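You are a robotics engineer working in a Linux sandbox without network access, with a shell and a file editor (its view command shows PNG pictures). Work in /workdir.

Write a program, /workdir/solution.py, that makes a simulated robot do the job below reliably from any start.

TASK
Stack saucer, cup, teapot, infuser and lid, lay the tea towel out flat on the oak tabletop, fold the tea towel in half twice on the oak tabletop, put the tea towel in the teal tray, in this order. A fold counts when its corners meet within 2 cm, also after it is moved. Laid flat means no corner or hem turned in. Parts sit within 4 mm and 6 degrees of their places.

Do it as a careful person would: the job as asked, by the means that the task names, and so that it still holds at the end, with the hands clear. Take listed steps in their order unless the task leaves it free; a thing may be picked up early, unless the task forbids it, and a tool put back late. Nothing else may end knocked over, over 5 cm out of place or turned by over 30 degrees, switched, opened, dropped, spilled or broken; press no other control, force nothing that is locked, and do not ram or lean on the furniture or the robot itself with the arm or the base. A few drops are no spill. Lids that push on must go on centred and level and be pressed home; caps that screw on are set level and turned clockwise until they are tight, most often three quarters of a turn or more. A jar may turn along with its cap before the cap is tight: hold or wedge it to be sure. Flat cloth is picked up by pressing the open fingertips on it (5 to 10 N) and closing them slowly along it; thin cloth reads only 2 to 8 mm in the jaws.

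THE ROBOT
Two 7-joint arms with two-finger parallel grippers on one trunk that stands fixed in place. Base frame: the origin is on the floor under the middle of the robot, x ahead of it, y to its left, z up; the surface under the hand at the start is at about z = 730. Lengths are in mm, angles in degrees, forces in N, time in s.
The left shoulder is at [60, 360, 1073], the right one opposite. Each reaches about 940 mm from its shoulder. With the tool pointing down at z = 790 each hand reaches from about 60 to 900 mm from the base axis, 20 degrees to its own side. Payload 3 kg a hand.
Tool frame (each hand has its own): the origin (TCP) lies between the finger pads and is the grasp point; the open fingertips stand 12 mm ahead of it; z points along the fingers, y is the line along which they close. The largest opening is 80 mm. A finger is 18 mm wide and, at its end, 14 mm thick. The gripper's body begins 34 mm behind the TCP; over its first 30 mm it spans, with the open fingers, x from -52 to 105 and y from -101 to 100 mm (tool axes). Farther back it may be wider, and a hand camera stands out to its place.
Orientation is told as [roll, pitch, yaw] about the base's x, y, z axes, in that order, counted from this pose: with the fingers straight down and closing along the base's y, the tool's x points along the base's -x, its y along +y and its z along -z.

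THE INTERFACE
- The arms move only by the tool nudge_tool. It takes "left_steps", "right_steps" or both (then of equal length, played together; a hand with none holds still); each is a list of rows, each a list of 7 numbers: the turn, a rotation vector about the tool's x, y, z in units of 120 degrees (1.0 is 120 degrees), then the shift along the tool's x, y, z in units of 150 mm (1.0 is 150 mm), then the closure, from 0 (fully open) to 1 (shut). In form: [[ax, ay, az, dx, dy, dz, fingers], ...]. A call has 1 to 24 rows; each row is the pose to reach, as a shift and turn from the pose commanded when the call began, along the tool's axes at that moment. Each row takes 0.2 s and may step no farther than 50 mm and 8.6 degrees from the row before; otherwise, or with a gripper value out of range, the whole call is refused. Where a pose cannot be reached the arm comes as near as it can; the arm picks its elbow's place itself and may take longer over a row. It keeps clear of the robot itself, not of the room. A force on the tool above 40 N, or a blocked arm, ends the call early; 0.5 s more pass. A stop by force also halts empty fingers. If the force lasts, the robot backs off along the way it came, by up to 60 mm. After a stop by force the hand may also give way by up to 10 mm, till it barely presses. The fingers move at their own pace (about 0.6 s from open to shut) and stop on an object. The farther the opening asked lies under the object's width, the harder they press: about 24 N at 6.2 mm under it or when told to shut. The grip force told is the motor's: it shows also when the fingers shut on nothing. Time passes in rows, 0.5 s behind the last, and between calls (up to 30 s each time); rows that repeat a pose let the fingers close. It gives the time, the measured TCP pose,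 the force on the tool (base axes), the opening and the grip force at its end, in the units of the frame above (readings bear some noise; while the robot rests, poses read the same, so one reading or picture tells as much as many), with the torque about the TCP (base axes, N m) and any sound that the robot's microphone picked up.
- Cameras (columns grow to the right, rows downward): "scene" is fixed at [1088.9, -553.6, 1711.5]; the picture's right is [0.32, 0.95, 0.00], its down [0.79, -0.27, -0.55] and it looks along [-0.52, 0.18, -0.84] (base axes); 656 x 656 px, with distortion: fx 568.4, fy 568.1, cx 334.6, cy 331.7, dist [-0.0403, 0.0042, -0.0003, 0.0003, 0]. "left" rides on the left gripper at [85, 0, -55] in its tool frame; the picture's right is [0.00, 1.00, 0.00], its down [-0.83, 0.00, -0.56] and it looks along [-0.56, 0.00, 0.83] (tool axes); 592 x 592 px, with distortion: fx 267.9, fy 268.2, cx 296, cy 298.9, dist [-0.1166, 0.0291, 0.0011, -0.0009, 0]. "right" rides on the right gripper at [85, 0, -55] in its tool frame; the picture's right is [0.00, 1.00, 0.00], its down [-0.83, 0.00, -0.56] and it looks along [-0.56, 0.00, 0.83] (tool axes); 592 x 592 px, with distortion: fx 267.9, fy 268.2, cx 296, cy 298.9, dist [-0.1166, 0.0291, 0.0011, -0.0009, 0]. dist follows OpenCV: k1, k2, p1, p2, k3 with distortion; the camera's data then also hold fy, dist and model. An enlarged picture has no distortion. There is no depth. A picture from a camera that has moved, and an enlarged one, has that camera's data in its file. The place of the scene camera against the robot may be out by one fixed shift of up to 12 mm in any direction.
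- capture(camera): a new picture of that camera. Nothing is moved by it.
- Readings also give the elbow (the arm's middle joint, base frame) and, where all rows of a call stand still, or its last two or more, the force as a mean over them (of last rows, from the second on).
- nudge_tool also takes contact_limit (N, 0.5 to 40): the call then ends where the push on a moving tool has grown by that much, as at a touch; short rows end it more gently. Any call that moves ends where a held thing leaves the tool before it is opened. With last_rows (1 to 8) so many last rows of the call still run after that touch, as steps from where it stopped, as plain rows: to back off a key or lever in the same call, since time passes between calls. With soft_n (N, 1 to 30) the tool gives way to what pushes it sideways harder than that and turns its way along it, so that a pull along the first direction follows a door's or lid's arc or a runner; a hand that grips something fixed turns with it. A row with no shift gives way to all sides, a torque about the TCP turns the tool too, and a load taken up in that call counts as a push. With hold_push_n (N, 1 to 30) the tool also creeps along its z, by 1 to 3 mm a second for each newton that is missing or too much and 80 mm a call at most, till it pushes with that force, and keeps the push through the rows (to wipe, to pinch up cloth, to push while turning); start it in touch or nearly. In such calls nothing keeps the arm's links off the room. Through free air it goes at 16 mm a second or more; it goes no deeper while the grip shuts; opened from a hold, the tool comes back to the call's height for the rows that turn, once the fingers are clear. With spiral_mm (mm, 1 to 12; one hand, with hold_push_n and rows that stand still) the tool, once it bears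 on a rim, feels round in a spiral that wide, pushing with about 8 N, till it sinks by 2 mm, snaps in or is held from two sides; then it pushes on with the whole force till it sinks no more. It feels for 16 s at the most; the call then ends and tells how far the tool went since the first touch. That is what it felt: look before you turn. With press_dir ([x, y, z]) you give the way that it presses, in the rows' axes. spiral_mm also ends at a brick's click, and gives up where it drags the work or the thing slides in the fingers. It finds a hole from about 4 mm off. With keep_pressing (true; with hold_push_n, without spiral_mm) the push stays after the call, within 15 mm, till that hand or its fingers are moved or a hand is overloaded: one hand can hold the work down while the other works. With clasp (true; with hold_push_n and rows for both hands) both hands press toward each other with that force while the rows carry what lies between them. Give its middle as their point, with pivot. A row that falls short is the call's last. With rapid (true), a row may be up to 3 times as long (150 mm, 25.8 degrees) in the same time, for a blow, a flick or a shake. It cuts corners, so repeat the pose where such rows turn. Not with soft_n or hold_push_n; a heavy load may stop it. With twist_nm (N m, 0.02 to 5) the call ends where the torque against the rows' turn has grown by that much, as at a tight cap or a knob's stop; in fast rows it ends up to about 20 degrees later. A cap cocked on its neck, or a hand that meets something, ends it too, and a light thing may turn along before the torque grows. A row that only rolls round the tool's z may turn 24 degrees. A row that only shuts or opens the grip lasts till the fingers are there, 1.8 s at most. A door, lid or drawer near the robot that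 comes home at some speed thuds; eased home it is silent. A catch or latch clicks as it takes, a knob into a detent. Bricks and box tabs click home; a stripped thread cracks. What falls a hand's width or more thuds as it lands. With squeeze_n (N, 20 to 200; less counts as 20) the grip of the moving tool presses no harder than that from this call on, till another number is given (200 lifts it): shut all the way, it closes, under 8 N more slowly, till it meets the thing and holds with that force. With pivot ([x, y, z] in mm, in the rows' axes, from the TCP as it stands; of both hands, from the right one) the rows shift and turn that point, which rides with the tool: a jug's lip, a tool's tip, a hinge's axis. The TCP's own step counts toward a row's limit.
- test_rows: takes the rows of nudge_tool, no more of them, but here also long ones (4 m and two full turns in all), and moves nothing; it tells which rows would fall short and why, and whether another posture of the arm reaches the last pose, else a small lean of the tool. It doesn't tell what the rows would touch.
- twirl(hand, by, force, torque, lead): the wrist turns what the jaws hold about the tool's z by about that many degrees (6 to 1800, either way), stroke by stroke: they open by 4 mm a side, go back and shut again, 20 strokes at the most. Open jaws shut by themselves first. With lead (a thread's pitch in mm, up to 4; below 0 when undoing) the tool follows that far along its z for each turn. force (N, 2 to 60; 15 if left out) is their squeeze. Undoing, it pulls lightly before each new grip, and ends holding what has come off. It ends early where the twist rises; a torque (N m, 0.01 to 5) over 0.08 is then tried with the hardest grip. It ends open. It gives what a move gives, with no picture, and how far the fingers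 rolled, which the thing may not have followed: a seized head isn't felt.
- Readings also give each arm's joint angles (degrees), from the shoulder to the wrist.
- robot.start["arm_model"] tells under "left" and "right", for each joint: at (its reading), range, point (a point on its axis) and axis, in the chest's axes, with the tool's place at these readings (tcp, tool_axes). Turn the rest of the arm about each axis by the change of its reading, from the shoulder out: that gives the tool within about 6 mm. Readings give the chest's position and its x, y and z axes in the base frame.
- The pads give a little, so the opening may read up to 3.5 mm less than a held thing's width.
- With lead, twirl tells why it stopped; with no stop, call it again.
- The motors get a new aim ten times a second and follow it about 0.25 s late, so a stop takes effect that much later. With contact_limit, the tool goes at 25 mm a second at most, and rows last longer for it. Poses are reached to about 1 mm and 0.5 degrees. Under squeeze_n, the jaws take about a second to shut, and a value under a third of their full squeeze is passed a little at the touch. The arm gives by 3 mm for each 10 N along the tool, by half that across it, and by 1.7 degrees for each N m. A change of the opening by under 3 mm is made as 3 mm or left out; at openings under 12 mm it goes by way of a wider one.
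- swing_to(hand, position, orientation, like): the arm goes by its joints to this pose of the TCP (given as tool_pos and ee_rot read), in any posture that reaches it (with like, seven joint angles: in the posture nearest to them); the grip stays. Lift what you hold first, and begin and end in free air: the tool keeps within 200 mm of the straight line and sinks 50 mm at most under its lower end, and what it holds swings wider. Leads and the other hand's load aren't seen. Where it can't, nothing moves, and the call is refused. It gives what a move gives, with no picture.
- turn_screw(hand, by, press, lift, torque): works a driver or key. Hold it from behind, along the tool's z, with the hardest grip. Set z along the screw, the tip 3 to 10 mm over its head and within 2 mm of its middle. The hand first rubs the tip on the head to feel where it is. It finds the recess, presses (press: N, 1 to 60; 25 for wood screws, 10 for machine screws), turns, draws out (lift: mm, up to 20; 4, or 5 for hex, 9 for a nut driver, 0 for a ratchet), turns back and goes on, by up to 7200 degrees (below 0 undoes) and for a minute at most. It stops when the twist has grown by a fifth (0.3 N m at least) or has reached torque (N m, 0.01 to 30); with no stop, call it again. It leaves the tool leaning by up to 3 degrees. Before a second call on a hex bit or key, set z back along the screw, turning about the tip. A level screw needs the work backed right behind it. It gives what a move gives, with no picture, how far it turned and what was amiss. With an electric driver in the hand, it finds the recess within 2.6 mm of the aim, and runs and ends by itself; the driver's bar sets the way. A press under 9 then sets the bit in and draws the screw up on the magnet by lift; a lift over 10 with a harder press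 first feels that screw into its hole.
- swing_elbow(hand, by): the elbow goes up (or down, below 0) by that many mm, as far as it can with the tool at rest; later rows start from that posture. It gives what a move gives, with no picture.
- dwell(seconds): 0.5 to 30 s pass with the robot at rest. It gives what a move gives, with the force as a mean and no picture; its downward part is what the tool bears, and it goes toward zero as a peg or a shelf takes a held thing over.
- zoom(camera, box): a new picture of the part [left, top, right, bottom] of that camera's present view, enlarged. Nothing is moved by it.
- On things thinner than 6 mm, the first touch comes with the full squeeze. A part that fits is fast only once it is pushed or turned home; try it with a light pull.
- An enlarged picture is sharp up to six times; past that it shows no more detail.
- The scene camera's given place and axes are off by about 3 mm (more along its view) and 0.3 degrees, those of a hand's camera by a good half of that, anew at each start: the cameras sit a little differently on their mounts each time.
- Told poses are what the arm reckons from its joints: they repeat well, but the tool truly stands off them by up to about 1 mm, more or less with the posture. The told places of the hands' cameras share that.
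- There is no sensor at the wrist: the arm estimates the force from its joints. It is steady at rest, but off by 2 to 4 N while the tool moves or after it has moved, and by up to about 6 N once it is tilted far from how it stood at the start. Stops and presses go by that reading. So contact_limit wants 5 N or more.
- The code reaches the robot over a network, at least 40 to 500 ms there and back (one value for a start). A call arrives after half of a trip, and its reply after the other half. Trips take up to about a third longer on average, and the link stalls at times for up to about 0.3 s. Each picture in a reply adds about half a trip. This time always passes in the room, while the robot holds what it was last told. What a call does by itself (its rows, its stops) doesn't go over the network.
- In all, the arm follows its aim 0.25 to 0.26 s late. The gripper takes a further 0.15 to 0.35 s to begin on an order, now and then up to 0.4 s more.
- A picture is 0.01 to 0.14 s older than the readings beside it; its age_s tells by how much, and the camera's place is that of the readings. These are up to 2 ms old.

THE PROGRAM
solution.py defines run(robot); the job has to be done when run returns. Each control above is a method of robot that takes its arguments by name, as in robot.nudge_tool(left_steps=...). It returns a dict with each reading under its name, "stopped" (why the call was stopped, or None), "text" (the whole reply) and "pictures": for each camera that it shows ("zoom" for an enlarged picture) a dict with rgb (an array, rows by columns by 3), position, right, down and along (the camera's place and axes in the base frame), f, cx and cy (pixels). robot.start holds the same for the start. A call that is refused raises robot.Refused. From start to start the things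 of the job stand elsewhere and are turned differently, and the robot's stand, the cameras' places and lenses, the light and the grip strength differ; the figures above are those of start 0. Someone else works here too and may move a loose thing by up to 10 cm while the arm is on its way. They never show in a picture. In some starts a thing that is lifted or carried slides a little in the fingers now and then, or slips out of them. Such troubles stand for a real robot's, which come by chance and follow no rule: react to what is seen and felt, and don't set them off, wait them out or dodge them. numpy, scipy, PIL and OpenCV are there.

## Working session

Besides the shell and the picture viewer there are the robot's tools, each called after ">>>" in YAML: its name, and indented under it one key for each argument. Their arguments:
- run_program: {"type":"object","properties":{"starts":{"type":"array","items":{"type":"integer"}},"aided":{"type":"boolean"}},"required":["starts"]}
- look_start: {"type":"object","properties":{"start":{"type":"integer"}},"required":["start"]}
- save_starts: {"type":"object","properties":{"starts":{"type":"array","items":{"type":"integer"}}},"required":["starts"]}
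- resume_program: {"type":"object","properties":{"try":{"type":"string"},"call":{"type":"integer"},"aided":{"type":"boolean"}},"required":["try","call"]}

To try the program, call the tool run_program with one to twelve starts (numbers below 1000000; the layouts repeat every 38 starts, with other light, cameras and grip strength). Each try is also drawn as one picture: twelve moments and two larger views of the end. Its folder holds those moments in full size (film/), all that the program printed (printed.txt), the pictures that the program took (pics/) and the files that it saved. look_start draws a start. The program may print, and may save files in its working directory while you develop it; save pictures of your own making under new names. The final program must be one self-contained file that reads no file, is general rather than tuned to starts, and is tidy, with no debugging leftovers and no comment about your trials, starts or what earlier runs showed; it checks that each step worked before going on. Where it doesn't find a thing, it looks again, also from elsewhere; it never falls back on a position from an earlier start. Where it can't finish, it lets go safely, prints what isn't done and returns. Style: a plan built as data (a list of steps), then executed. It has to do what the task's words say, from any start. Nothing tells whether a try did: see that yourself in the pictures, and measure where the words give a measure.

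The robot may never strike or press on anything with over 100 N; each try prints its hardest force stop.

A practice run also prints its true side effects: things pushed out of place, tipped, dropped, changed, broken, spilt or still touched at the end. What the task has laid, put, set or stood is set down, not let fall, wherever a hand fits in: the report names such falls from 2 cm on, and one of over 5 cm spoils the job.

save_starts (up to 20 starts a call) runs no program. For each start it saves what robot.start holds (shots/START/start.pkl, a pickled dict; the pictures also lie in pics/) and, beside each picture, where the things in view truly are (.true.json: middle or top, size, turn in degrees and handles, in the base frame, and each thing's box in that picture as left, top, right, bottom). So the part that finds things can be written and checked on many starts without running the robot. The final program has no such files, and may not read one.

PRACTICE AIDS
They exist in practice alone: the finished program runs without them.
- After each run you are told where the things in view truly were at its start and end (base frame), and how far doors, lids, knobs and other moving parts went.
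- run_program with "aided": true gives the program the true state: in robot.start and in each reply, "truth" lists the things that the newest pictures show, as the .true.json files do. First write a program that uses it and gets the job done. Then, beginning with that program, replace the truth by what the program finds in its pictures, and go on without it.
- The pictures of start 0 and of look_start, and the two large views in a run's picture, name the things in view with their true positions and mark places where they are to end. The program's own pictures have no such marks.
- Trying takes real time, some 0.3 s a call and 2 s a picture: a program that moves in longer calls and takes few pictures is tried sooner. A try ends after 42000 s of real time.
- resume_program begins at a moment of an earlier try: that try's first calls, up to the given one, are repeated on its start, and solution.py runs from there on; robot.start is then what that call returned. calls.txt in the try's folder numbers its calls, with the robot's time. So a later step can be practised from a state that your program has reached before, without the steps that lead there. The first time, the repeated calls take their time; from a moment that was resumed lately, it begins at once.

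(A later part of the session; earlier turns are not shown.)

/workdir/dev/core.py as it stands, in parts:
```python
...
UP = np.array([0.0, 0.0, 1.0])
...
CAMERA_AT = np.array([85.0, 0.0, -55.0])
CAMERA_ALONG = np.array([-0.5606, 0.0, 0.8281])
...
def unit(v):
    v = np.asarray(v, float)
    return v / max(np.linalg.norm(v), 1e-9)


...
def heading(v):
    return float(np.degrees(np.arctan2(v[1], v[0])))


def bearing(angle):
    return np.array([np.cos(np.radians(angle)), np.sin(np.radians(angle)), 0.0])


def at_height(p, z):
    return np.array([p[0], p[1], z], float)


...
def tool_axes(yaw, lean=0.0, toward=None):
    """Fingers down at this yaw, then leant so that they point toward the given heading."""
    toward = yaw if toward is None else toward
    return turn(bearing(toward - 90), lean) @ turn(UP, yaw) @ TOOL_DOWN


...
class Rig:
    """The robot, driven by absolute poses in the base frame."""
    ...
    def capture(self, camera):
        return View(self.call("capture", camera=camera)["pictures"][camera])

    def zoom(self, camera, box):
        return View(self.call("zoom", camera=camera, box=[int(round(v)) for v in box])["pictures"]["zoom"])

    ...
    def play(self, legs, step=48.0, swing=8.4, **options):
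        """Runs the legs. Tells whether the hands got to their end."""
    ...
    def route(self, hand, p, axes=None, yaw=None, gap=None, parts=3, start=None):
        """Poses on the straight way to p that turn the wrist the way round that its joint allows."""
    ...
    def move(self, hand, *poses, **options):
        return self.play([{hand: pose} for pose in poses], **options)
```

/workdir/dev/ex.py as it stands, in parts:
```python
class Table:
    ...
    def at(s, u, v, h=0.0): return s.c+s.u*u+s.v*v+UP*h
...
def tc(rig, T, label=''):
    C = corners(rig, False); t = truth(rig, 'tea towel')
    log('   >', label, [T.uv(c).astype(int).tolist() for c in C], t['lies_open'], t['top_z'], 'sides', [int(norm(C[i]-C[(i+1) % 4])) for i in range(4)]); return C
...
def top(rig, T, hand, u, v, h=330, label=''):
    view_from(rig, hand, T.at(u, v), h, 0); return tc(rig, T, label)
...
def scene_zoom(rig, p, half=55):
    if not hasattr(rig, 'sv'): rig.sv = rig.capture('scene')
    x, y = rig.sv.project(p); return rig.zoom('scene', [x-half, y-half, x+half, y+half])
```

```bash
cd /workdir; cat dev/dbg.py dev/ex.py; echo ------; cat dev/e9.py; echo -----; cat dev/e10.py; cat dev/mont.py dev/show.py
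```

```text
# ---- development only
import os, pickle, re, sys
START = int(re.search(r'start(\d+)', os.getcwd()).group(1)) if re.search(r'start(\d+)', os.getcwd()) else -1
LOG = open('log.txt', 'a', buffering=1) if START >= 0 else sys.stdout
TRUTH = {}
NCALL = [0]
def log(*a): print(*a, file=LOG)
def r1(v): return np.round(np.asarray(v, float), 1).tolist()
STD = ('time_s', 'left_', 'right_', 'chest', 'left joints', 'right joints')
_call = Rig.call
def _logged(self, control, **kw):
    t = time.time()
    if not TRUTH:
        for th in self.robot.start.get('truth') or []: TRUTH[th['name']] = th
    rep = _call(self, control, **kw); NCALL[0] += 1
    for th in rep.get('truth') or []: TRUTH[th['name']] = th
    s = '#%d %s' % (NCALL[0], control)
    if control in ('nudge_tool', 'swing_to', 'dwell'):
        for h in HANDS:
            if h+'_steps' in kw or kw.get('hand') == h:
                s += ' %s[%d] %s %s F%s w%.1f/%.0f' % (h[0].upper(), len(kw.get(h+'_steps', [])), rep[h+'_tool_pos'], rep[h+'_ee_rot'], rep.get(h+'_mean force', rep[h+'_wrist_force']), rep[h+'_width'], rep[h+'_finger_force'])
        s += ' t=%s' % rep['time_s']
    else: s += ' %s' % kw.get('camera', '')
    if control in ('capture', 'zoom'):
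        pic = list(rep['pictures'].values())[0]
        os.makedirs('shots', exist_ok=True)
        cv2.imwrite('shots/%03d.png' % NCALL[0], np.asarray(pic['rgb'])[..., ::-1])
        pickle.dump(dict(pic={k: v for k, v in pic.items() if k != 'rgb'}, truth=dict(TRUTH), camera=kw['camera'], control=control,
                         reading={k: v for k, v in self.reading.items() if k not in ('pictures', 'text', 'truth', 'arm_model')}), open('shots/%03d.pkl' % NCALL[0], 'wb'))
    extra = [l for l in rep.get('text', '').split('\n') if l and not l.startswith(STD)] if control not in ('capture', 'zoom') else []
    log(s, 'real=%.0f' % (time.time()-t), ('STOP ' + str(rep['stopped'])) if rep.get('stopped') else '', *[e for e in extra if e != rep.get('stopped')])
    return rep
Rig.call = _logged
def truth(rig, name):
    if not TRUTH:
        for th in rig.robot.start.get('truth') or []: TRUTH[th['name']] = th
    return TRUTH[name]
def corners(rig, say=True):
    t = truth(rig, 'tea towel'); C = np.array(t['own_corners'])
    if say: log('   towel', C.astype(int).tolist(), t['lies_open'], t['top_z'], 'sides', [int(norm(C[i]-C[(i+1) % 4])) for i in range(4)])
    return C
class Table:
    def __init__(s, centre, ang): s.c = at_height(centre, TABLE_Z); s.ang = ang; s.u = bearing(ang); s.v = bearing(ang+90)
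    def at(s, u, v, h=0.0): return s.c+s.u*u+s.v*v+UP*h
    def uv(s, p): return np.array([(p-s.c)@s.u, (p-s.c)@s.v, p[2]-TABLE_Z])
def tc(rig, T, label=''):
    C = corners(rig, False); t = truth(rig, 'tea towel')
    log('   >', label, [T.uv(c).astype(int).tolist() for c in C], t['lies_open'], t['top_z'], 'sides', [int(norm(C[i]-C[(i+1) % 4])) for i in range(4)]); return C
def L(hand, p, yaw, gap=None): return (p, leant_for_reach(hand, p, yaw), gap)
def press(rig, hands, n=7):
    rig.play([dict({h: () for h in hands}, rows=3), {h: (None, None, 0) for h in hands}, {h: () for h in hands}], hold_push_n=n)
def pinch(rig, hand, g, yaw, o=30):
    R = tool_axes(yaw)
    if not within_reach(hand, at_height(g, 743), R): log('NOT IN REACH', hand, g, wrist_distance(hand, at_height(g, 743), R))
    rig.move(hand, *rig.route(hand, at_height(g, 830), R, gap=o), (at_height(g, 747), R, o))
    press(rig, [hand])
def pinch_corner(rig, hand, c, d, s=14, o=30, prefer=None):
    g = c+d*s
    yaw = min([heading(d)-90, heading(d)+90], key=lambda y: abs(wrist_roll(hand, g, y)))
    pinch(rig, hand, g, yaw, o); return yaw
def view_from(rig, hand, target, h=330, lean=-10, yaw=None):
    az = azimuth(hand, target); R = tool_axes(az if yaw is None else yaw, lean)
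    p = target-R@CAMERA_ALONG*h-R@CAMERA_AT
    rig.move(hand, *rig.route(hand, p, R, gap=80)); return rig.capture(hand)

def top(rig, T, hand, u, v, h=330, label=''):
    view_from(rig, hand, T.at(u, v), h, 0); return tc(rig, T, label)
def edge_grip(hand, c, e1, e2, o=40, a=10, b=12):
    g = c+e1*(o/2+a)+e2*b
    return g, min([heading(e1)-90, heading(e1)+90], key=lambda y: abs(wrist_roll(hand, g, y)))
def pinch2(rig, gL, yL, gR, yR, oL=40, oR=40):
    RL, RR = tool_axes(yL), tool_axes(yR)
    rig.together(rig.route('left', at_height(gL, 820), RL, gap=oL), rig.route('right', at_height(gR, 820), RR, gap=oR))
    rig.together([(at_height(gL, 748), RL, oL)], [(at_height(gR, 748), RR, oR)], step=30)
    press(rig, HANDS)
def both(rig, T, P, vl, vr, yL, yR, **kw):
    return rig.together([L('left', T.at(u, vl, h), yL) for u, h in P], [L('right', T.at(u, vr, h), yR) for u, h in P], **kw)
def let_go(rig, hands, z=748, o=40):
    rig.play([{h: (at_height(rig.aim[h][0], z), None, 0) for h in hands}, {h: (None, None, o) for h in hands}, {h: () for h in hands}, {h: (rig.aim[h][0]+UP*100,) for h in hands}])
def zoom_at(rig, hand, p, half=60):
    R = rig.aim[hand][1]; pos = rig.pose(hand)[0]+R@CAMERA_AT
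    l = R.T@(p-pos); x = l[1]; y = l@np.array([-0.83, 0, -0.56]); z = l@CAMERA_ALONG
    cx, cy = 296+268*x/z, 299+268*y/z
    return rig.zoom(hand, [cx-half, cy-half, cx+half, cy+half])
def scene_zoom(rig, p, half=55):
    if not hasattr(rig, 'sv'): rig.sv = rig.capture('scene')
    x, y = rig.sv.project(p); return rig.zoom('scene', [x-half, y-half, x+half, y+half])
------
def drag(rig, hand, p, q, yaw, o=80, n=4):
    R = tool_axes(yaw)
    rig.move(hand, *rig.route(hand, at_height(p, 800), R, gap=o), (at_height(p, 750), R, o), step=45)
    rig.play([{hand: (), 'rows': 3}, {hand: (at_height(q, 750),), 'step': 15}], hold_push_n=n)
    rig.move(hand, (rig.aim[hand][0]+UP*80,))
def run(robot):
    rig = Rig(robot); T = Table(np.array([611., -50, 730]), 0.0)
    yR = 90; yL = -145; vl = 70; vr = vl-230
    both(rig, T, [(90, 400), (90, 400), (80, 350), (-20, 255), (-160, 125), (-250, 60), (-295, 35), (-300, 15)], vl, vr, yL, yR, step=35)
    rig.capture('scene'); tc(rig, T, 'laid')
    rig.play([{h: (None, None, 60) for h in HANDS}, {h: () for h in HANDS}, {h: (rig.aim[h][0]+UP*100,) for h in HANDS}])
    rig.move('left', *rig.route('left', np.array([380., 380, 1080]), tool_axes(0)))
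    C = top(rig, T, 'right', -120, -50, 380, 'released')
    m = (C[0]+C[1])/2; p = m-T.u*18
    drag(rig, 'right', p, at_height(p+T.u*(135-T.uv(m)[0]), 0), 0)
    C = top(rig, T, 'right', -80, -50, 380, 'dragged')
    ml, mr = (C[0]+C[3])/2, (C[1]+C[2])/2; e2 = unit(at_height(C[1]-C[0], 0)); e1 = np.cross(UP, e2)
    gL = C[0]-e1*190+e2*20; gR = C[1]-e1*190-e2*20; yL = -90
    pinch2(rig, gL, heading(e1)-90, gR, heading(e1)+90)
    u0 = T.uv(gL)[0]; vl = 70; vr = vl-norm((gL-gR)[:2])+4
    both(rig, T, [(u0, 120), (u0, 225), (-30, 225)], vl, vr, yL, yR, step=30)
    rig.capture('scene'); tc(rig, T, 'hang')
    both(rig, T, [(-40, 190), (-150, 100), (-215, 50), (-235, 22)], vl, vr, yL, yR, step=25)
    let_go(rig, HANDS, 752)
    rig.move('left', *rig.route('left', np.array([380., 380, 1080]), tool_axes(0)))
    C = top(rig, T, 'right', -150, -50, 300, 'top')
-----
def run(robot):
    rig = Rig(robot); T = Table(np.array([611., -50, 730]), 0.0)
    k = int(open('/workdir/dev/k.txt').read()); open('/workdir/dev/k.txt', 'w').write(str(k+1))
    rig.capture('scene'); C = tc(rig, T)
    for off in [(0, 0), (7, 7)][k]:
        pass
    off = (0, 7)[k]
    e1 = unit(at_height(C[0]+C[1]-C[2]-C[3], 0)); e2 = np.cross(UP, e1)
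    far = C[0]-e2*(135+off)-e1*22; near = (C[2]+C[3])/2-e2*off+e1*36
    yaw = heading(e1)
    RL, RR = tool_axes(yaw), tool_axes(yaw)
    rig.together(rig.route('left', at_height(near, 820), RL, gap=60), rig.route('right', at_height(far, 820), RR, gap=60))
    rig.together([(at_height(near, 750), RL)], [(at_height(far, 750), RR)], step=30)
    rig.play([dict({h: () for h in HANDS}, rows=5)], hold_push_n=7)
    rig.play([{h: (None, None, 0) for h in HANDS}])
    scene_zoom(rig, far+UP*20, 40); tc(rig, T, 'pinched')
    rig.together([(at_height(near, 900), RL)], [(at_height(far, 900), RR)], step=30)
    scene_zoom(rig, far+UP*110, 70); tc(rig, T, 'hang')
    rig.together([(at_height(near+e2*60, 900), RL), (at_height(near+e2*50, 865), RL), (at_height(near-e2*30, 795), RL), (at_height(near-e2*80, 752), RL)], [(at_height(far+e2*60, 900), RR), (at_height(far+e2*50, 865), RR), (at_height(far-e2*30, 795), RR), (at_height(far-e2*80, 752), RR)], step=25)
    rig.play([{h: (None, None, 50) for h in HANDS}, {h: () for h in HANDS}, {h: (rig.aim[h][0]+UP*100,) for h in HANDS}])
    rig.move('left', *rig.route('left', np.array([380., 380, 1080]), tool_axes(0)))
    C = top(rig, T, 'right', -80, -50, 330, 'top')
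import sys
from PIL import Image, ImageDraw
out, cols, size = sys.argv[1], int(sys.argv[2]), int(sys.argv[3]); fs = sys.argv[4:]
rows = (len(fs)+cols-1)//cols
im = Image.new('RGB', (cols*size, rows*size))
for i, f in enumerate(fs):
    p = Image.open(f).convert('RGB'); k = size/max(p.size); p = p.resize((int(p.size[0]*k), int(p.size[1]*k)), Image.LANCZOS)
    ImageDraw.Draw(p).text((3, 3), f.split('/')[-1], fill='red')
    im.paste(p, ((i % cols)*size, (i//cols)*size))
im.save(out)
import sys, glob
from PIL import Image, ImageDraw
run=sys.argv[1]; size=int(sys.argv[2]); crop=tuple(map(int,sys.argv[3].split(','))) if len(sys.argv)>3 else None
fs=sorted(glob.glob('runs/%s*/shots/*.png'%run))[-8:]
cols=min(4,len(fs)); im=Image.new('RGB',(cols*size,((len(fs)+cols-1)//cols)*size))
for i,f in enumerate(fs):
    p=Image.open(f)
    if p.size[0]>600 and crop: p=p.crop(crop)
    p=p.resize((size,size),Image.LANCZOS); ImageDraw.Draw(p).text((3,3),f[5:8]+' '+f[-7:-4],fill='red')
    im.paste(p,(size*(i%cols),size*(i//cols)))
im.save('view/a.png')
```

```bash
cd /workdir; tail -8 runs/025_start19/log.txt; tail -3 runs/025_start19/calls.txt
cat > dev/e11.py <<'EOF'
def variant():
    k = int(open('/workdir/dev/k.txt').read()); open('/workdir/dev/k.txt', 'w').write(str(k+1)); return k
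def run(robot):
    rig = Rig(robot); T = Table(np.array([611., -50, 730]), 0.0); k = variant()
    rig.capture('scene'); C = tc(rig, T)
    far, near = (C[0]+C[1])/2, (C[2]+C[3])/2
    e1 = unit(at_height(far-near, 0)); e2 = np.cross(UP, e1)
    side = (67, 55)[k]
    g = (far+near)/2-e2*side
    yaw = heading(e1)+90; R = tool_axes(yaw); o = 80
    rig.move('right', *rig.route('right', at_height(g, 820), R, gap=o), (at_height(g, 751), R), step=40)
    rig.play([dict(right=(), rows=5)], hold_push_n=8)
    rig.play([{'right': (None, None, 0), 'rows': 6}, {'right': (), 'rows': 2}], hold_push_n=8)
    scene_zoom(rig, g+UP*20, 60); tc(rig, T, 'pinched')
    rig.move('right', (at_height(g, 850), R), (at_height(g, 965), R), step=30)
    scene_zoom(rig, g+UP*130, 80); tc(rig, T, 'hang')
    rig.move('right', *[(at_height(g+e1*a, 730+h), R) for a, h in [(110, 225), (100, 185), (-10, 100), (-75, 50), (-95, 24)]], step=25)
    rig.play([{'right': (None, None, 50)}, {'right': ()}, {'right': (rig.aim['right'][0]+UP*100,)}])
    C = top(rig, T, 'right', -80, -50, 300, 'top')
EOF
echo 0 > dev/k.txt; cat dev/core.py dev/dbg.py dev/ex.py dev/e11.py > solution.py
```

```text
#9 zoom scene real=2 
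   > hang [[107, -39, 30], [101, -49, 39], [-287, -45, 33], [-269, -45, 42]] 0.1 902.0 sides [14, 388, 20, 376]
#10 nudge_tool L[13] [359.2, -169.5, 748.7] [0.3, 0.2, -1.6] F[-0.4, 0.5, 0.7] w2.4/6 R[13] [693.5, -178.4, 748.2] [0.1, 0.1, -1.6] F[0.0, -0.6, 0.4] w2.8/6 t=138.3 real=22 
#11 nudge_tool L[5] [360.1, -169.2, 849.0] [0.2, 0.1, -1.6] F[-1.3, -1.0, 1.1] w49.6/0 R[5] [693.9, -179.4, 848.4] [0.0, 0.1, -1.7] F[0.4, -1.1, -1.0] w50.0/0 t=140.7 real=10 
#12 nudge_tool L[15] [380.7, 380.2, 1078.1] [-0.1, 0.2, -0.3] F[-0.8, -0.9, 0.2] w49.6/0 t=144.3 real=7 
#13 nudge_tool R[6] [442.3, -148.8, 945.6] [0.3, -0.1, 28.8] F[0.1, -0.9, 0.3] w80.0/0 t=146.1 real=3 
#14 capture right real=1 
   > top [[109, -8, 15], [105, -13, 10], [-286, -2, 1], [-267, -15, 3]] 0.51 746.0 sides [8, 391, 23, 376]
64 144.3 s nudge_tool
65 146.1 s nudge_tool
66 146.2 s capture
```

View /workdir/start0/pics/000_scene.png

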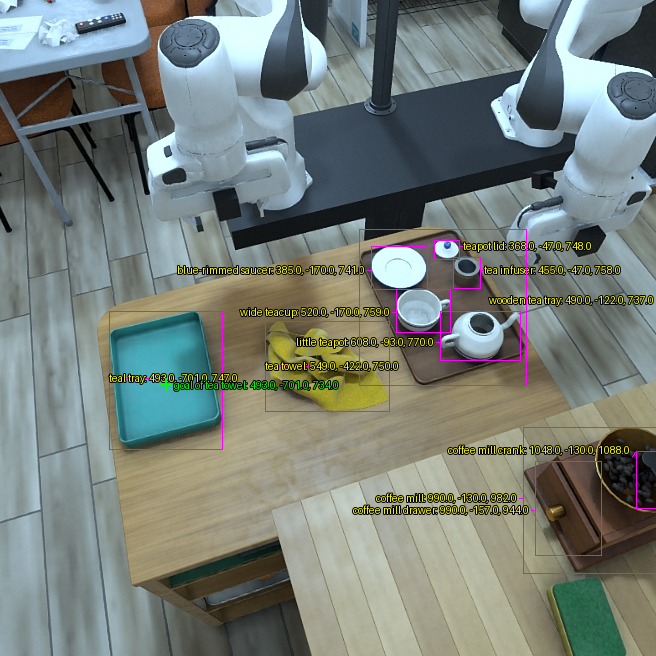

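>>> resume_program:
  try: "025_start19"
  call: 66
  aided: true

```text
start 19: the program ran to its end; ended at 168 s after 12 calls; force stops 0; side effects: none; picture: runs/027_start19/film.png
truly, at the start (base frame, mm): blue-rimmed saucer middle [437.0, 164.0, 741.0], turned -87.0 degrees; wide teacup middle [572.0, 172.0, 759.0], turned 93.0 degrees; little teapot middle [655.0, 253.0, 770.0], turned -87.0 degrees; tea infuser middle [500.0, 291.0, 758.0], turned -87.0 degrees; teapot lid middle [413.0, 285.0, 748.0], turned -87.0 degrees; tea towel middle [628.0, -46.0, 749.0], its own corners [[557.0, -26.0, 731.0], [538.0, -110.0, 731.0], [588.0, -102.0, 775.0], [679.0, 67.0, 731.0]], 23% lying open; oak tabletop top [611.0, -50.0, 730.0], turned -90.0 degrees; basket top [524.0, -347.0, 734.0], turned -95.0 degrees; teal tray middle [524.0, -347.0, 747.0], turned -95.0 degrees; wooden tea tray middle [539.0, 218.0, 737.0], turned -87.0 degrees; lock cover middle [830.0, -228.0, 623.0], turned -90.0 degrees; lock case middle [790.0, -50.0, 615.0], turned -90.0 degrees; cover board middle [790.0, -288.0, 607.0], turned -90.0 degrees
truly, at the end (base frame, mm): blue-rimmed saucer middle [437.0, 164.0, 741.0], turned -87.0 degrees; wide teacup middle [572.0, 172.0, 759.0], turned 93.0 degrees; little teapot middle [655.0, 253.0, 770.0], turned -87.0 degrees; tea infuser middle [500.0, 291.0, 758.0], turned -87.0 degrees; teapot lid middle [413.0, 285.0, 748.0], turned -87.0 degrees; tea towel middle [498.0, -118.0, 734.0], its own corners [[600.0, -57.0, 744.0], [597.0, -64.0, 741.0], [595.0, -59.0, 733.0], [566.0, -70.0, 733.0]], 27% lying open; oak tabletop top [611.0, -50.0, 730.0], turned -90.0 degrees; basket top [524.0, -347.0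, 734.0], turned -95.0 degrees; teal tray middle [524.0, -347.0, 747.0], turned -95.0 degrees; wooden tea tray middle [539.0, 218.0, 737.0], turned -87.0 degrees
```

```bash
cd /workdir; cat runs/027*/log.txt | cut -c1-220; python dev/show.py 027 420 150,150,500,500
```

```text
#1 capture scene real=2 
   >  [[109, -8, 15], [105, -13, 10], [-286, -2, 1], [-267, -15, 3]] 0.51 746.0 sides [8, 391, 23, 376]
#2 nudge_tool R[11] [525.7, -128.3, 749.8] [0.1, 0.2, 89.7] F[-0.2, -2.1, 1.3] w80.0/0 t=149.3 real=5 
#3 nudge_tool R[5] [525.5, -127.7, 744.4] [0.1, 0.2, 89.6] F[-0.11, -2.09, 3.3] w79.6/0 t=150.9 real=8 
#4 nudge_tool R[8] [525.1, -127.7, 744.3] [-0.1, 0.1, 89.9] F[-0.51, -0.96, 7.95] w4.0/26 t=156.2 real=34 
#5 capture scene real=3 
#6 zoom scene real=2 
   > pinched [[75, -9, 13], [72, -14, 9], [-251, -6, 1], [-231, -19, 3]] 0.42 767.0 sides [7, 323, 23, 306]
#7 nudge_tool R[8] [526.7, -127.3, 962.0] [0.4, 0.4, 89.3] F[0.6, -1.6, -0.6] w4.0/26 t=158.7 real=15 
#8 zoom scene real=2 
   > hang [[-69, -5, 52], [-72, -17, 54], [-91, -14, 51], [-91, -18, 69]] 0.06 980.0 sides [12, 19, 18, 30]
#9 nudge_tool R[19] [431.2, -126.8, 753.0] [0.2, 0.0, 89.3] F[0.6, -0.3, 3.0] w4.4/26 t=163.2 real=26 
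#10 nudge_tool R[5] [431.7, -126.4, 851.4] [0.2, 0.1, 89.3] F[-0.2, -1.7, 0.3] w50.0/0 t=165.2 real=9 
#11 nudge_tool R[9] [459.0, -139.9, 921.2] [0.2, 0.2, 28.3] F[0.4, 0.3, 0.1] w80.0/0 t=167.6 real=4 
#12 capture right real=1 
   > top [[-11, -7, 14], [-14, -14, 11], [-16, -9, 3], [-45, -20, 3]] 0.27 747.0 sides [8, 9, 31, 38]
```

View /workdir/view/a.png

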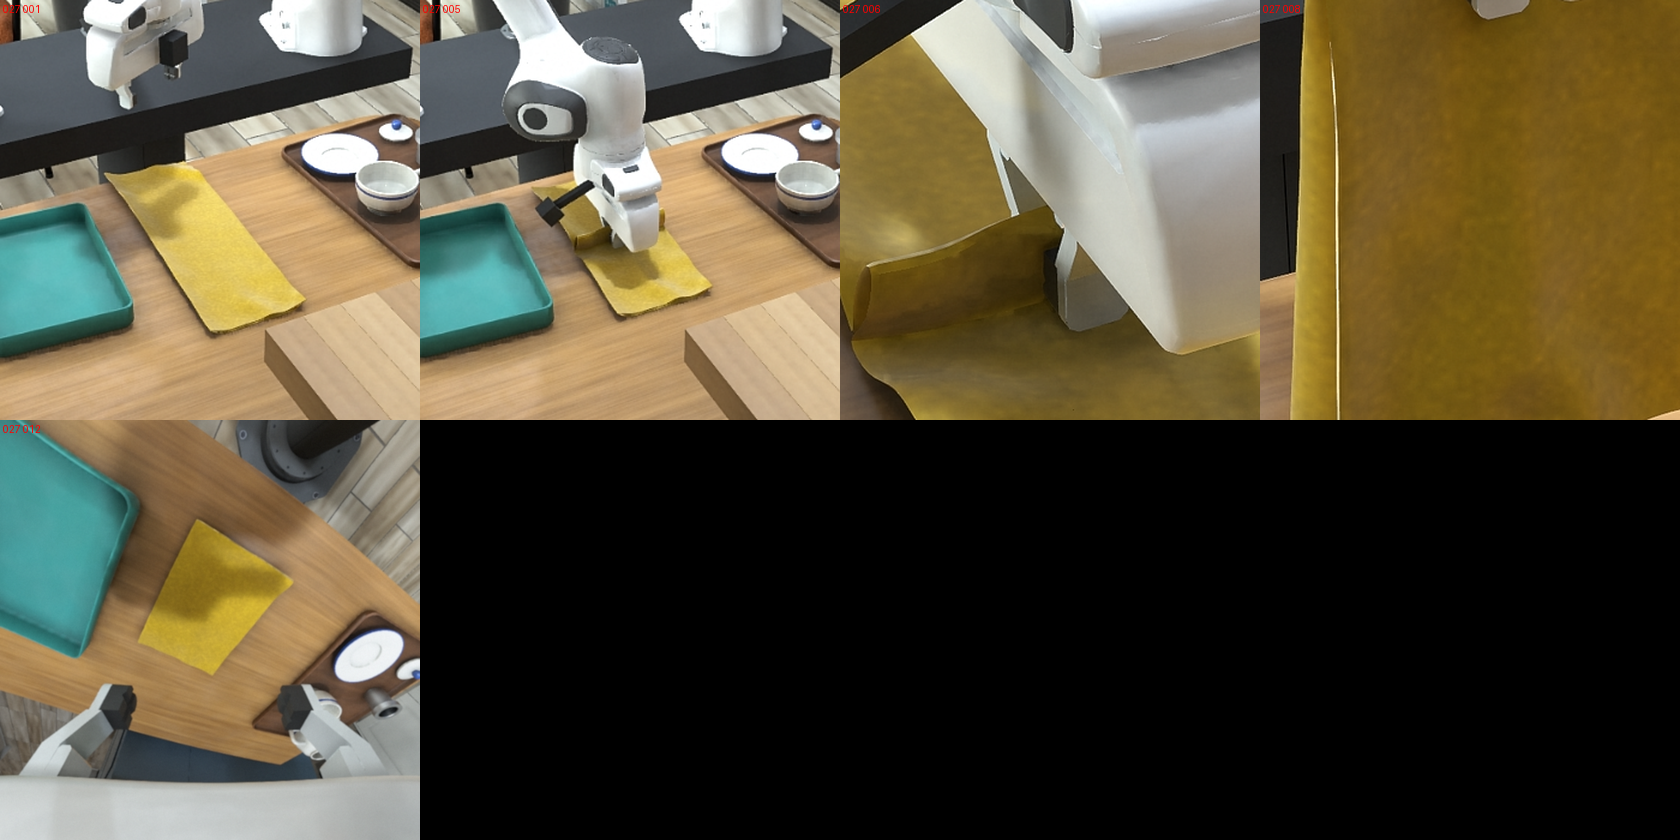

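```bash
cd /workdir; tail -1 runs/027_start19/calls.txt
cat >> dev/ex.py <<'EOF'
def variant():
    k = int(open('/workdir/dev/k.txt').read()); open('/workdir/dev/k.txt', 'w').write(str(k+1)); return k
def grab(rig, hand, g, yaw, o, n=8):
    R = tool_axes(yaw)
    rig.move(hand, *rig.route(hand, at_height(g, 820), R, gap=o), (at_height(g, 752), R), step=40)
    rig.play([{hand: (), 'rows': 5}, {hand: (None, None, 0), 'rows': 6}, {hand: (), 'rows': 2}], hold_push_n=n)
    return R
EOF
cat > dev/e12.py <<'EOF'
def run(robot):
    rig = Rig(robot); T = Table(np.array([611., -50, 730]), 0.0); k = variant()
    rig.capture('scene'); C = tc(rig, T)
    uc, uo, vm = -210, -12, -75
    u, yaw, o, d, held = [(uc+18, 90, 60, -1, 170), (uc+56, 90, 80, -1, 110), (uc+12, 0, 50, -1, 180), (uo-56, 90, 80, 1, 110)][k]
    g = T.at(u, vm); R = grab(rig, 'right', g, yaw, o)
    scene_zoom(rig, g+UP*10-T.u*d*50, 70); tc(rig, T, 'pinched')
    H = held+75
    rig.move('right', (at_height(g-T.u*d*50, 850), R), (at_height(g-T.u*d*120, 730+H), R), step=30)
    tray = np.array([524., -347, 730]); a = bearing(-5); R = tool_axes(yaw-5)
    tail = tray-a*d*100
    rig.move('right', (at_height(tail+a*d*5, 730+H), R), (), (), step=30)
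    scene_zoom(rig, tail+UP*130, 100); tc(rig, T, 'hang')
    rig.move('right', *[(at_height(tail+a*d*s*held, 734+h*held+20), R) for s, h in [(0.03, 1.1), (0.1, 0.9), (0.55, 0.45), (0.85, 0.15), (1.0, 0.0)]], step=25)
    if k in (1, 2, 3):
        rig.play([{'right': (), 'rows': 3}, {'right': (None, None, o), 'rows': 6}], hold_push_n=3)
    rig.play([{'right': (None, None, o)}, {'right': ()}, {'right': (rig.aim['right'][0]+UP*100,)}])
    C = top(rig, T, 'right', -87, -297, 250, 'top')
EOF
echo 0 > dev/k.txt; cat dev/core.py dev/dbg.py dev/ex.py dev/e12.py > solution.py
```

```text
78 167.6 s capture
```

>>> resume_program:
  try: "027_start19"
  call: 78
  aided: true

```text
start 19: the program ran to its end; ended at 194 s after 12 calls; force stops 0; side effects: none; picture: runs/028_start19/film.png
truly, at the start (base frame, mm): blue-rimmed saucer middle [437.0, 164.0, 741.0], turned -87.0 degrees; wide teacup middle [572.0, 172.0, 759.0], turned 93.0 degrees; little teapot middle [655.0, 253.0, 770.0], turned -87.0 degrees; tea infuser middle [500.0, 291.0, 758.0], turned -87.0 degrees; teapot lid middle [413.0, 285.0, 748.0], turned -87.0 degrees; tea towel middle [628.0, -46.0, 749.0], its own corners [[557.0, -26.0, 731.0], [538.0, -110.0, 731.0], [588.0, -102.0, 775.0], [679.0, 67.0, 731.0]], 23% lying open; oak tabletop top [611.0, -50.0, 730.0], turned -90.0 degrees; basket top [524.0, -347.0, 734.0], turned -95.0 degrees; teal tray middle [524.0, -347.0, 747.0], turned -95.0 degrees; wooden tea tray middle [539.0, 218.0, 737.0], turned -87.0 degrees; lock cover middle [830.0, -228.0, 623.0], turned -90.0 degrees; lock case middle [790.0, -50.0, 615.0], turned -90.0 degrees; cover board middle [790.0, -288.0, 607.0], turned -90.0 degrees
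truly, at the end (base frame, mm): blue-rimmed saucer middle [437.0, 164.0, 741.0], turned -87.0 degrees; wide teacup middle [572.0, 172.0, 759.0], turned 93.0 degrees; little teapot middle [655.0, 253.0, 770.0], turned -87.0 degrees; tea infuser middle [500.0, 291.0, 758.0], turned -87.0 degrees; teapot lid middle [413.0, 285.0, 748.0], turned -87.0 degrees; tea towel middle [530.0, -340.0, 740.0], its own corners [[635.0, -284.0, 744.0], [632.0, -290.0, 742.0], [629.0, -284.0, 735.0], [597.0, -291.0, 736.0]], 25% lying open; oak tabletop top [611.0, -50.0, 730.0], turned -90.0 degrees; basket top [524.0, -347.0, 734.0], turned -95.0 degrees; teal tray middle [524.0, -347.0, 747.0], turned -95.0 degrees; wooden tea tray middle [539.0, 218.0, 737.0], turned -87.0 degrees; cover board middle [790.0, -288.0, 607.0], turned -90.0 degrees; porcelain door knob middle [845.0, -378.0, 628.0], turned -90.0 degrees
```

>>> resume_program:
  try: "027_start19"
  call: 78
  aided: true

```text
start 19: the program ran to its end; ended at 191 s after 13 calls; force stops 0; side effects: none; picture: runs/029_start19/film.png
truly, at the start (base frame, mm): blue-rimmed saucer middle [437.0, 164.0, 741.0], turned -87.0 degrees; wide teacup middle [572.0, 172.0, 759.0], turned 93.0 degrees; little teapot middle [655.0, 253.0, 770.0], turned -87.0 degrees; tea infuser middle [500.0, 291.0, 758.0], turned -87.0 degrees; teapot lid middle [413.0, 285.0, 748.0], turned -87.0 degrees; tea towel middle [628.0, -46.0, 749.0], its own corners [[557.0, -26.0, 731.0], [538.0, -110.0, 731.0], [588.0, -102.0, 775.0], [679.0, 67.0, 731.0]], 23% lying open; oak tabletop top [611.0, -50.0, 730.0], turned -90.0 degrees; basket top [524.0, -347.0, 734.0], turned -95.0 degrees; teal tray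 middle [524.0, -347.0, 747.0], turned -95.0 degrees; wooden tea tray middle [539.0, 218.0, 737.0], turned -87.0 degrees; lock cover middle [830.0, -228.0, 623.0], turned -90.0 degrees; lock case middle [790.0, -50.0, 615.0], turned -90.0 degrees; cover board middle [790.0, -288.0, 607.0], turned -90.0 degrees
truly, at the end (base frame, mm): blue-rimmed saucer middle [437.0, 164.0, 741.0], turned -87.0 degrees; wide teacup middle [572.0, 172.0, 759.0], turned 93.0 degrees; little teapot middle [655.0, 253.0, 770.0], turned -87.0 degrees; tea infuser middle [500.0, 291.0, 758.0], turned -87.0 degrees; teapot lid middle [413.0, 285.0, 748.0], turned -87.0 degrees; tea towel middle [536.0, -118.0, 734.0], its own corners [[636.0, -56.0, 745.0], [637.0, -65.0, 741.0], [635.0, -60.0, 733.0], [605.0, -70.0, 733.0]], 27% lying open; oak tabletop top [611.0, -50.0, 730.0], turned -90.0 degrees; basket top [500.0, -345.0, 734.0], turned -95.0 degrees; teal tray middle [500.0, -345.0, 747.0], turned -95.0 degrees; wooden tea tray middle [539.0, 218.0, 737.0], turned -87.0 degrees; cover board middle [790.0, -288.0, 607.0], turned -90.0 degrees
```

>>> resume_program:
  try: "027_start19"
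  call: 78
  aided: true

```text
start 19: the program ran to its end; ended at 193 s after 13 calls; force stops 0; side effects: none; picture: runs/030_start19/film.png
truly, at the start (base frame, mm): blue-rimmed saucer middle [437.0, 164.0, 741.0], turned -87.0 degrees; wide teacup middle [572.0, 172.0, 759.0], turned 93.0 degrees; little teapot middle [655.0, 253.0, 770.0], turned -87.0 degrees; tea infuser middle [500.0, 291.0, 758.0], turned -87.0 degrees; teapot lid middle [413.0, 285.0, 748.0], turned -87.0 degrees; tea towel middle [628.0, -46.0, 749.0], its own corners [[557.0, -26.0, 731.0], [538.0, -110.0, 731.0], [588.0, -102.0, 775.0], [679.0, 67.0, 731.0]], 23% lying open; oak tabletop top [611.0, -50.0, 730.0], turned -90.0 degrees; basket top [524.0, -347.0, 734.0], turned -95.0 degrees; teal tray middle [524.0, -347.0, 747.0], turned -95.0 degrees; wooden tea tray middle [539.0, 218.0, 737.0], turned -87.0 degrees; lock cover middle [830.0, -228.0, 623.0], turned -90.0 degrees; lock case middle [790.0, -50.0, 615.0], turned -90.0 degrees; cover board middle [790.0, -288.0, 607.0], turned -90.0 degrees
truly, at the end (base frame, mm): blue-rimmed saucer middle [437.0, 164.0, 741.0], turned -87.0 degrees; wide teacup middle [572.0, 172.0, 759.0], turned 93.0 degrees; little teapot middle [655.0, 253.0, 770.0], turned -87.0 degrees; tea infuser middle [500.0, 291.0, 758.0], turned -87.0 degrees; teapot lid middle [413.0, 285.0, 748.0], turned -87.0 degrees; tea towel middle [521.0, -346.0, 740.0], its own corners [[613.0, -277.0, 735.0], [626.0, -317.0, 748.0], [627.0, -311.0, 735.0], [580.0, -321.0, 738.0]], 28% lying open; oak tabletop top [611.0, -50.0, 730.0], turned -90.0 degrees; basket top [524.0, -347.0, 734.0], turned -95.0 degrees; teal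 tray middle [524.0, -347.0, 747.0], turned -95.0 degrees; wooden tea tray middle [539.0, 218.0, 737.0], turned -87.0 degrees; cover board middle [790.0, -288.0, 607.0], turned -90.0 degrees
```

>>> resume_program:
  try: "027_start19"
  call: 78
  aided: true

```text
start 19: the program ran to its end; ended at 192 s after 13 calls; force stops 0; side effects: none; picture: runs/031_start19/film.png
truly, at the start (base frame, mm): blue-rimmed saucer middle [437.0, 164.0, 741.0], turned -87.0 degrees; wide teacup middle [572.0, 172.0, 759.0], turned 93.0 degrees; little teapot middle [655.0, 253.0, 770.0], turned -87.0 degrees; tea infuser middle [500.0, 291.0, 758.0], turned -87.0 degrees; teapot lid middle [413.0, 285.0, 748.0], turned -87.0 degrees; tea towel middle [628.0, -46.0, 749.0], its own corners [[557.0, -26.0, 731.0], [538.0, -110.0, 731.0], [588.0, -102.0, 775.0], [679.0, 67.0, 731.0]], 23% lying open; oak tabletop top [611.0, -50.0, 730.0], turned -90.0 degrees; basket top [524.0, -347.0, 734.0], turned -95.0 degrees; teal tray middle [524.0, -347.0, 747.0], turned -95.0 degrees; wooden tea tray middle [539.0, 218.0, 737.0], turned -87.0 degrees; lock cover middle [830.0, -228.0, 623.0], turned -90.0 degrees; lock case middle [790.0, -50.0, 615.0], turned -90.0 degrees; cover board middle [790.0, -288.0, 607.0], turned -90.0 degrees
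truly, at the end (base frame, mm): blue-rimmed saucer middle [437.0, 164.0, 741.0], turned -87.0 degrees; wide teacup middle [572.0, 172.0, 759.0], turned 93.0 degrees; little teapot middle [655.0, 253.0, 770.0], turned -87.0 degrees; tea infuser middle [500.0, 291.0, 758.0], turned -87.0 degrees; teapot lid middle [413.0, 285.0, 748.0], turned -87.0 degrees; tea towel middle [473.0, -347.0, 744.0], its own corners [[586.0, -283.0, 740.0], [572.0, -286.0, 739.0], [560.0, -281.0, 735.0], [406.0, -398.0, 735.0]], 24% lying open; oak tabletop top [611.0, -50.0, 730.0], turned -90.0 degrees; basket top [524.0, -347.0, 734.0], turned -95.0 degrees; teal tray middle [524.0, -347.0, 747.0], turned -95.0 degrees; wooden tea tray middle [539.0, 218.0, 737.0], turned -87.0 degrees; cover board middle [790.0, -288.0, 607.0], turned -90.0 degrees
```

```bash
cd /workdir; for r in 028 029 030 031; do echo $r; grep -E '>|#3 |STOP' runs/$r*/log.txt | cut -c1-170; done; python dev/mont.py view/a.png 6 280 $(for r in 028 029 030 031; do ls runs/$r*/shots/*.png | tail -3; done)
```

```text
028
   >  [[-11, -7, 14], [-14, -14, 11], [-16, -9, 3], [-45, -20, 3]] 0.27 747.0 sides [8, 9, 31, 38]
#3 nudge_tool R[13] [420.2, -125.0, 745.2] [-0.4, 0.1, 90.2] F[0.47, -0.92, 7.31] w8.0/20 t=179.6 real=43 
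   > pinched [[-37, -6, 15], [-39, -13, 12], [-39, -8, 4], [-68, -19, 3]] 0.22 764.0 sides [7, 9, 31, 35]
   > hang [[51, -239, 81], [41, -258, 79], [29, -251, 72], [20, -266, 81]] 0.08 989.0 sides [21, 15, 19, 41]
   > top [[24, -234, 14], [21, -240, 12], [18, -234, 5], [-14, -241, 6]] 0.25 759.0 sides [7, 9, 32, 39]
029
   >  [[-11, -7, 14], [-14, -14, 11], [-16, -9, 3], [-45, -20, 3]] 0.27 747.0 sides [8, 9, 31, 38]
#3 nudge_tool R[13] [457.4, -125.5, 747.7] [0.1, 0.1, 90.5] F[-1.25, 0.08, 6.85] w0.0/20 t=175.1 real=27 
   > pinched [[25, -5, 15], [25, -14, 11], [24, -9, 3], [-6, -20, 3]] 0.27 747.0 sides [9, 9, 31, 36]
   > hang [[25, -5, 15], [26, -14, 11], [24, -9, 3], [-6, -20, 3]] 0.27 748.0 sides [9, 9, 31, 36]
   > top [[25, -5, 15], [26, -14, 11], [24, -9, 3], [-6, -20, 3]] 0.27 748.0 sides [9, 9, 31, 36]
030
   >  [[-11, -7, 14], [-14, -14, 11], [-16, -9, 3], [-45, -20, 3]] 0.27 747.0 sides [8, 9, 31, 38]
#3 nudge_tool R[13] [414.2, -126.0, 747.7] [-0.3, -0.3, 0.3] F[-1.2, -0.15, 7.0] w8.4/26 t=174.2 real=36 
   > pinched [[-28, -2, 12], [-22, -13, 13], [-22, -7, 3], [-49, -20, 3]] 0.24 757.0 sides [12, 11, 29, 29]
   > hang [[40, -250, 104], [66, -259, 91], [52, -272, 76], [21, -292, 63]] 0.13 985.0 sides [30, 24, 39, 61]
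   > top [[2, -227, 5], [15, -267, 18], [16, -261, 5], [-31, -271, 8]] 0.28 759.0 sides [44, 14, 48, 55]
031
   >  [[-11, -7, 14], [-14, -14, 11], [-16, -9, 3], [-45, -20, 3]] 0.27 747.0 sides [8, 9, 31, 38]
#3 nudge_tool R[13] [545.0, -125.1, 746.7] [-0.1, 0.3, 90.5] F[0.45, -0.18, 7.25] w4.8/26 t=175.9 real=58 
   > pinched [[-21, -31, 6], [-34, -26, 11], [-34, -22, 1], [-60, -28, 12]] 0.2 771.0 sides [14, 10, 28, 39]
   > hang [[-136, -243, 159], [-149, -248, 158], [-153, -237, 152], [-172, -377, 57]] 0.1 928.0 sides [13, 13, 170, 172]
   > top [[-25, -233, 10], [-39, -236, 9], [-51, -231, 5], [-205, -348, 5]] 0.24 778.0 sides [14, 13, 193, 213]
```

View /workdir/view/a.png

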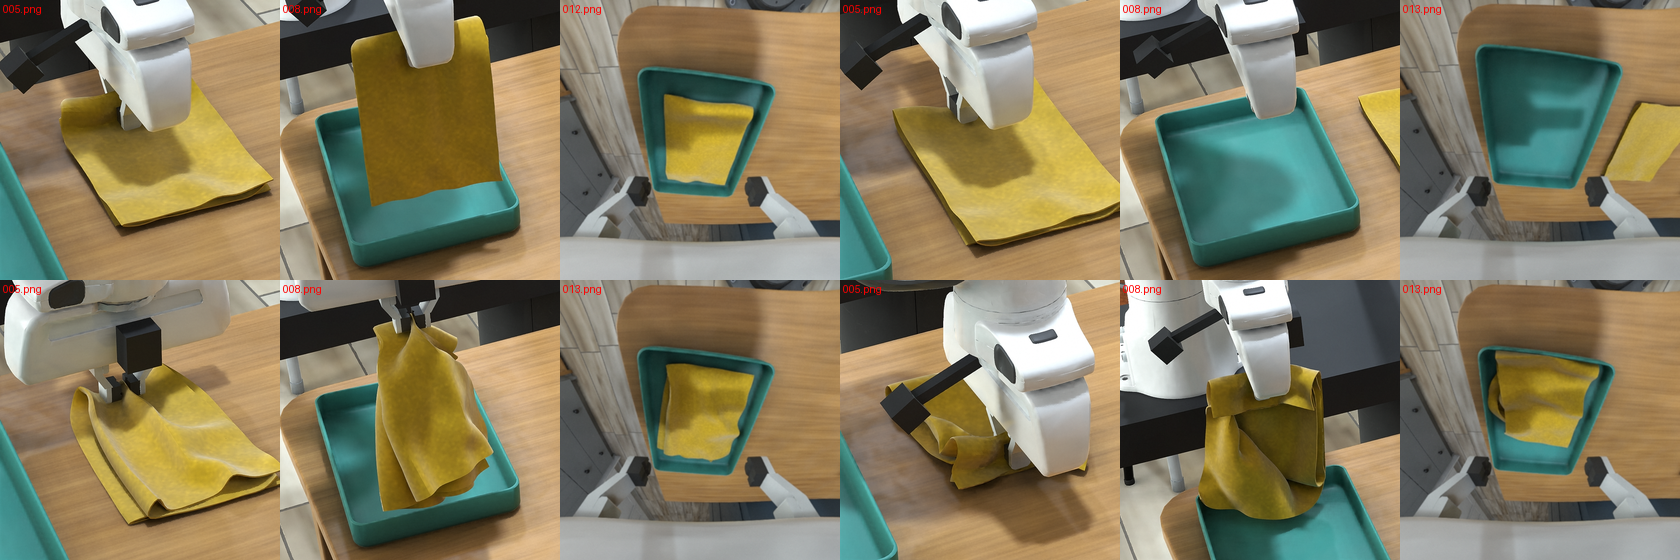

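```bash
cd /workdir
ls runs/028*/film | tail -4; grep -E '#' runs/029*/log.txt | cut -c1-150 | tail -7; python - <<'EOF'
from PIL import Image
import glob
f=sorted(glob.glob('/workdir/runs/028*/film/*'))
a=Image.open('/workdir/runs/028_start19/shots/012.png').crop((150,130,470,450)).resize((480,480),Image.LANCZOS)
b=Image.open([x for x in f if 'scene' in x][-1]) if any('scene' in x for x in f) else Image.open(f[-1])
print(b.size, f[-3:])
im=Image.new('RGB',(960,480)); im.paste(a,(0,0)); k=b.size[0]/656; im.paste(b.crop([int(v*k) for v in (100,280,300,480)]).resize((480,480),Image.LANCZOS),(480,0)); im.save('/workdir/view/a.png')
EOF
```

```text
08_180s.png
09_191s.png
10_191s.png
11_194s.png
#7 nudge_tool R[10] [616.7, -356.1, 912.3] [-0.4, 0.0, 84.9] F[0.6, -0.23, -0.92] w0.0/20 t=180.2 real=4 
#8 zoom scene real=1 
#9 nudge_tool R[9] [512.4, -346.9, 751.0] [-0.3, 0.1, 84.9] F[-1.2, 0.3, 0.1] w0.0/21 t=182.7 real=4 
#10 nudge_tool R[9] [512.7, -346.6, 746.3] [0.0, 0.0, 84.9] F[-0.2, -0.51, 2.08] w80.0/0 t=186.4 real=7 
#11 nudge_tool R[5] [512.5, -347.1, 844.4] [0.0, 0.0, 84.9] F[0.2, -1.0, -1.4] w80.0/0 t=188.0 real=4 
#12 nudge_tool R[12] [469.0, -348.5, 881.2] [-0.1, -0.4, 1.3] F[-0.6, -1.2, 0.6] w80.0/0 t=190.9 real=5 
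#13 capture right real=2 
(640, 400) ['/workdir/runs/028_start19/film/09_191s.png', '/workdir/runs/028_start19/film/10_191s.png', '/workdir/runs/028_start19/film/11_194s.png']
```

View /workdir/view/a.png

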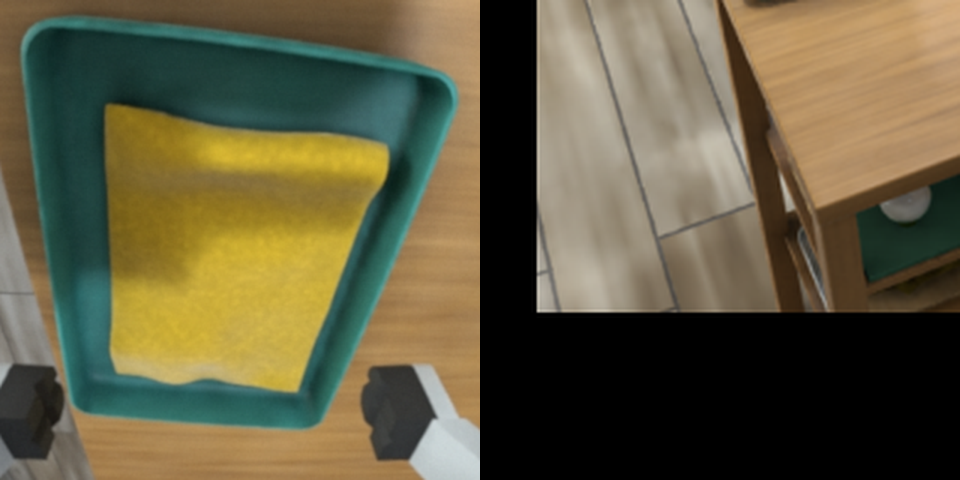

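```bash
cd /workdir; cat > dev/e13.py <<'EOF'
def cam_at(rig, hand, target, d, yaw, lean):
    R = tool_axes(yaw, lean); p = target-R@CAMERA_ALONG*d-R@CAMERA_AT
    rig.move(hand, *rig.route(hand, p+UP*80, R, gap=80), (p,))
def run(robot):
    rig = Rig(robot); T = Table(np.array([611., -50, 730]), 0.0)
    P = dict(s=np.array([437., 164, 741]), c=np.array([572., 172, 759]), t=np.array([655., 253, 770]), i=np.array([500., 291, 758]), l=np.array([413., 285, 748]))
    for k, d, yaw, lean, half in [('s', 200, 80, 42, 100), ('c', 200, 80, 45, 90), ('t', 230, 95, 46, 90)]:
        cam_at(rig, 'right', P[k], d, yaw, lean); rig.zoom('right', [296-half, 299-half, 296+half, 299+half])
    rig.move('right', (rig.aim['right'][0]+UP*150,)); rig.move('right', *rig.route('right', np.array([450., -400, 1050]), tool_axes(0)))
    for k, d, yaw, lean, half in [('t', 200, -20, 5, 130), ('i', 190, -20, -10, 60), ('l', 190, 180, -10, 60), ('s', 200, -60, -20, 100), ('c', 200, -30, -10, 100)]:
        cam_at(rig, 'left', P[k], d, yaw, lean); rig.zoom('left', [296-half, 299-half, 296+half, 299+half])
EOF
cat dev/core.py dev/dbg.py dev/ex.py dev/e13.py > solution.py; python -c "
import json; d=json.load(open('shots/19/pics/000_scene.true.json'))
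for t in (d if isinstance(d,list) else d['things']): print(t)" | cut -c1-330 | head -8
```

```text
{'name': 'blue-rimmed saucer', 'centre': [437.0, 164.0, 741.0], 'size': [120.0, 117.0, 15.0], 'yaw': -87.0, 'tilt': 0, 'foot_top_z': [734.0, 749.0], 'box': [401, 261, 466, 297]}
{'name': 'wide teacup', 'centre': [572.0, 172.0, 759.0], 'size': [118.0, 90.0, 50.0], 'yaw': 93.0, 'tilt': 0, 'foot_top_z': [734.0, 784.0], 'box': [446, 284, 505, 330]}
{'name': 'little teapot', 'centre': [655.0, 253.0, 770.0], 'size': [168.0, 100.0, 72.0], 'yaw': -87.0, 'tilt': 0, 'foot_top_z': [734.0, 806.0], 'box': [508, 286, 587, 345]}
{'name': 'tea infuser', 'centre': [500.0, 291.0, 758.0], 'size': [53.0, 53.0, 49.0], 'yaw': -87.0, 'tilt': 0, 'foot_top_z': [734.0, 783.0], 'box': [496, 255, 525, 290]}
{'name': 'teapot lid', 'centre': [413.0, 285.0, 748.0], 'size': [54.0, 54.0, 29.0], 'yaw': -87.0, 'tilt': 0, 'foot_top_z': [734.0, 763.0], 'box': [466, 250, 494, 268]}
{'name': 'tea towel', 'centre': [628.0, -46.0, 749.0], 'corners': [[568.0, -12.0, 750.0], [538.0, -110.0, 731.0], [726.0, -83.0, 733.0], [723.0, 50.0, 731.0]], 'top_z': 788.0, 'own_corners': [[557.0, -26.0, 731.0], [538.0, -110.0, 731.0], [588.0, -102.0, 775.0], [679.0, 67.0, 731.0]], 'lies_open': 0.23, 'box': [325, 333, 467, 41
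{'name': 'oak tabletop', 'top': [611.0, -50.0, 730.0], 'size': [820.0, 552.0], 'yaw': -90.0}
{'name': 'basket', 'top': [524.0, -347.0, 734.0], 'size': [176.0, 244.0], 'yaw': -95.0}
```

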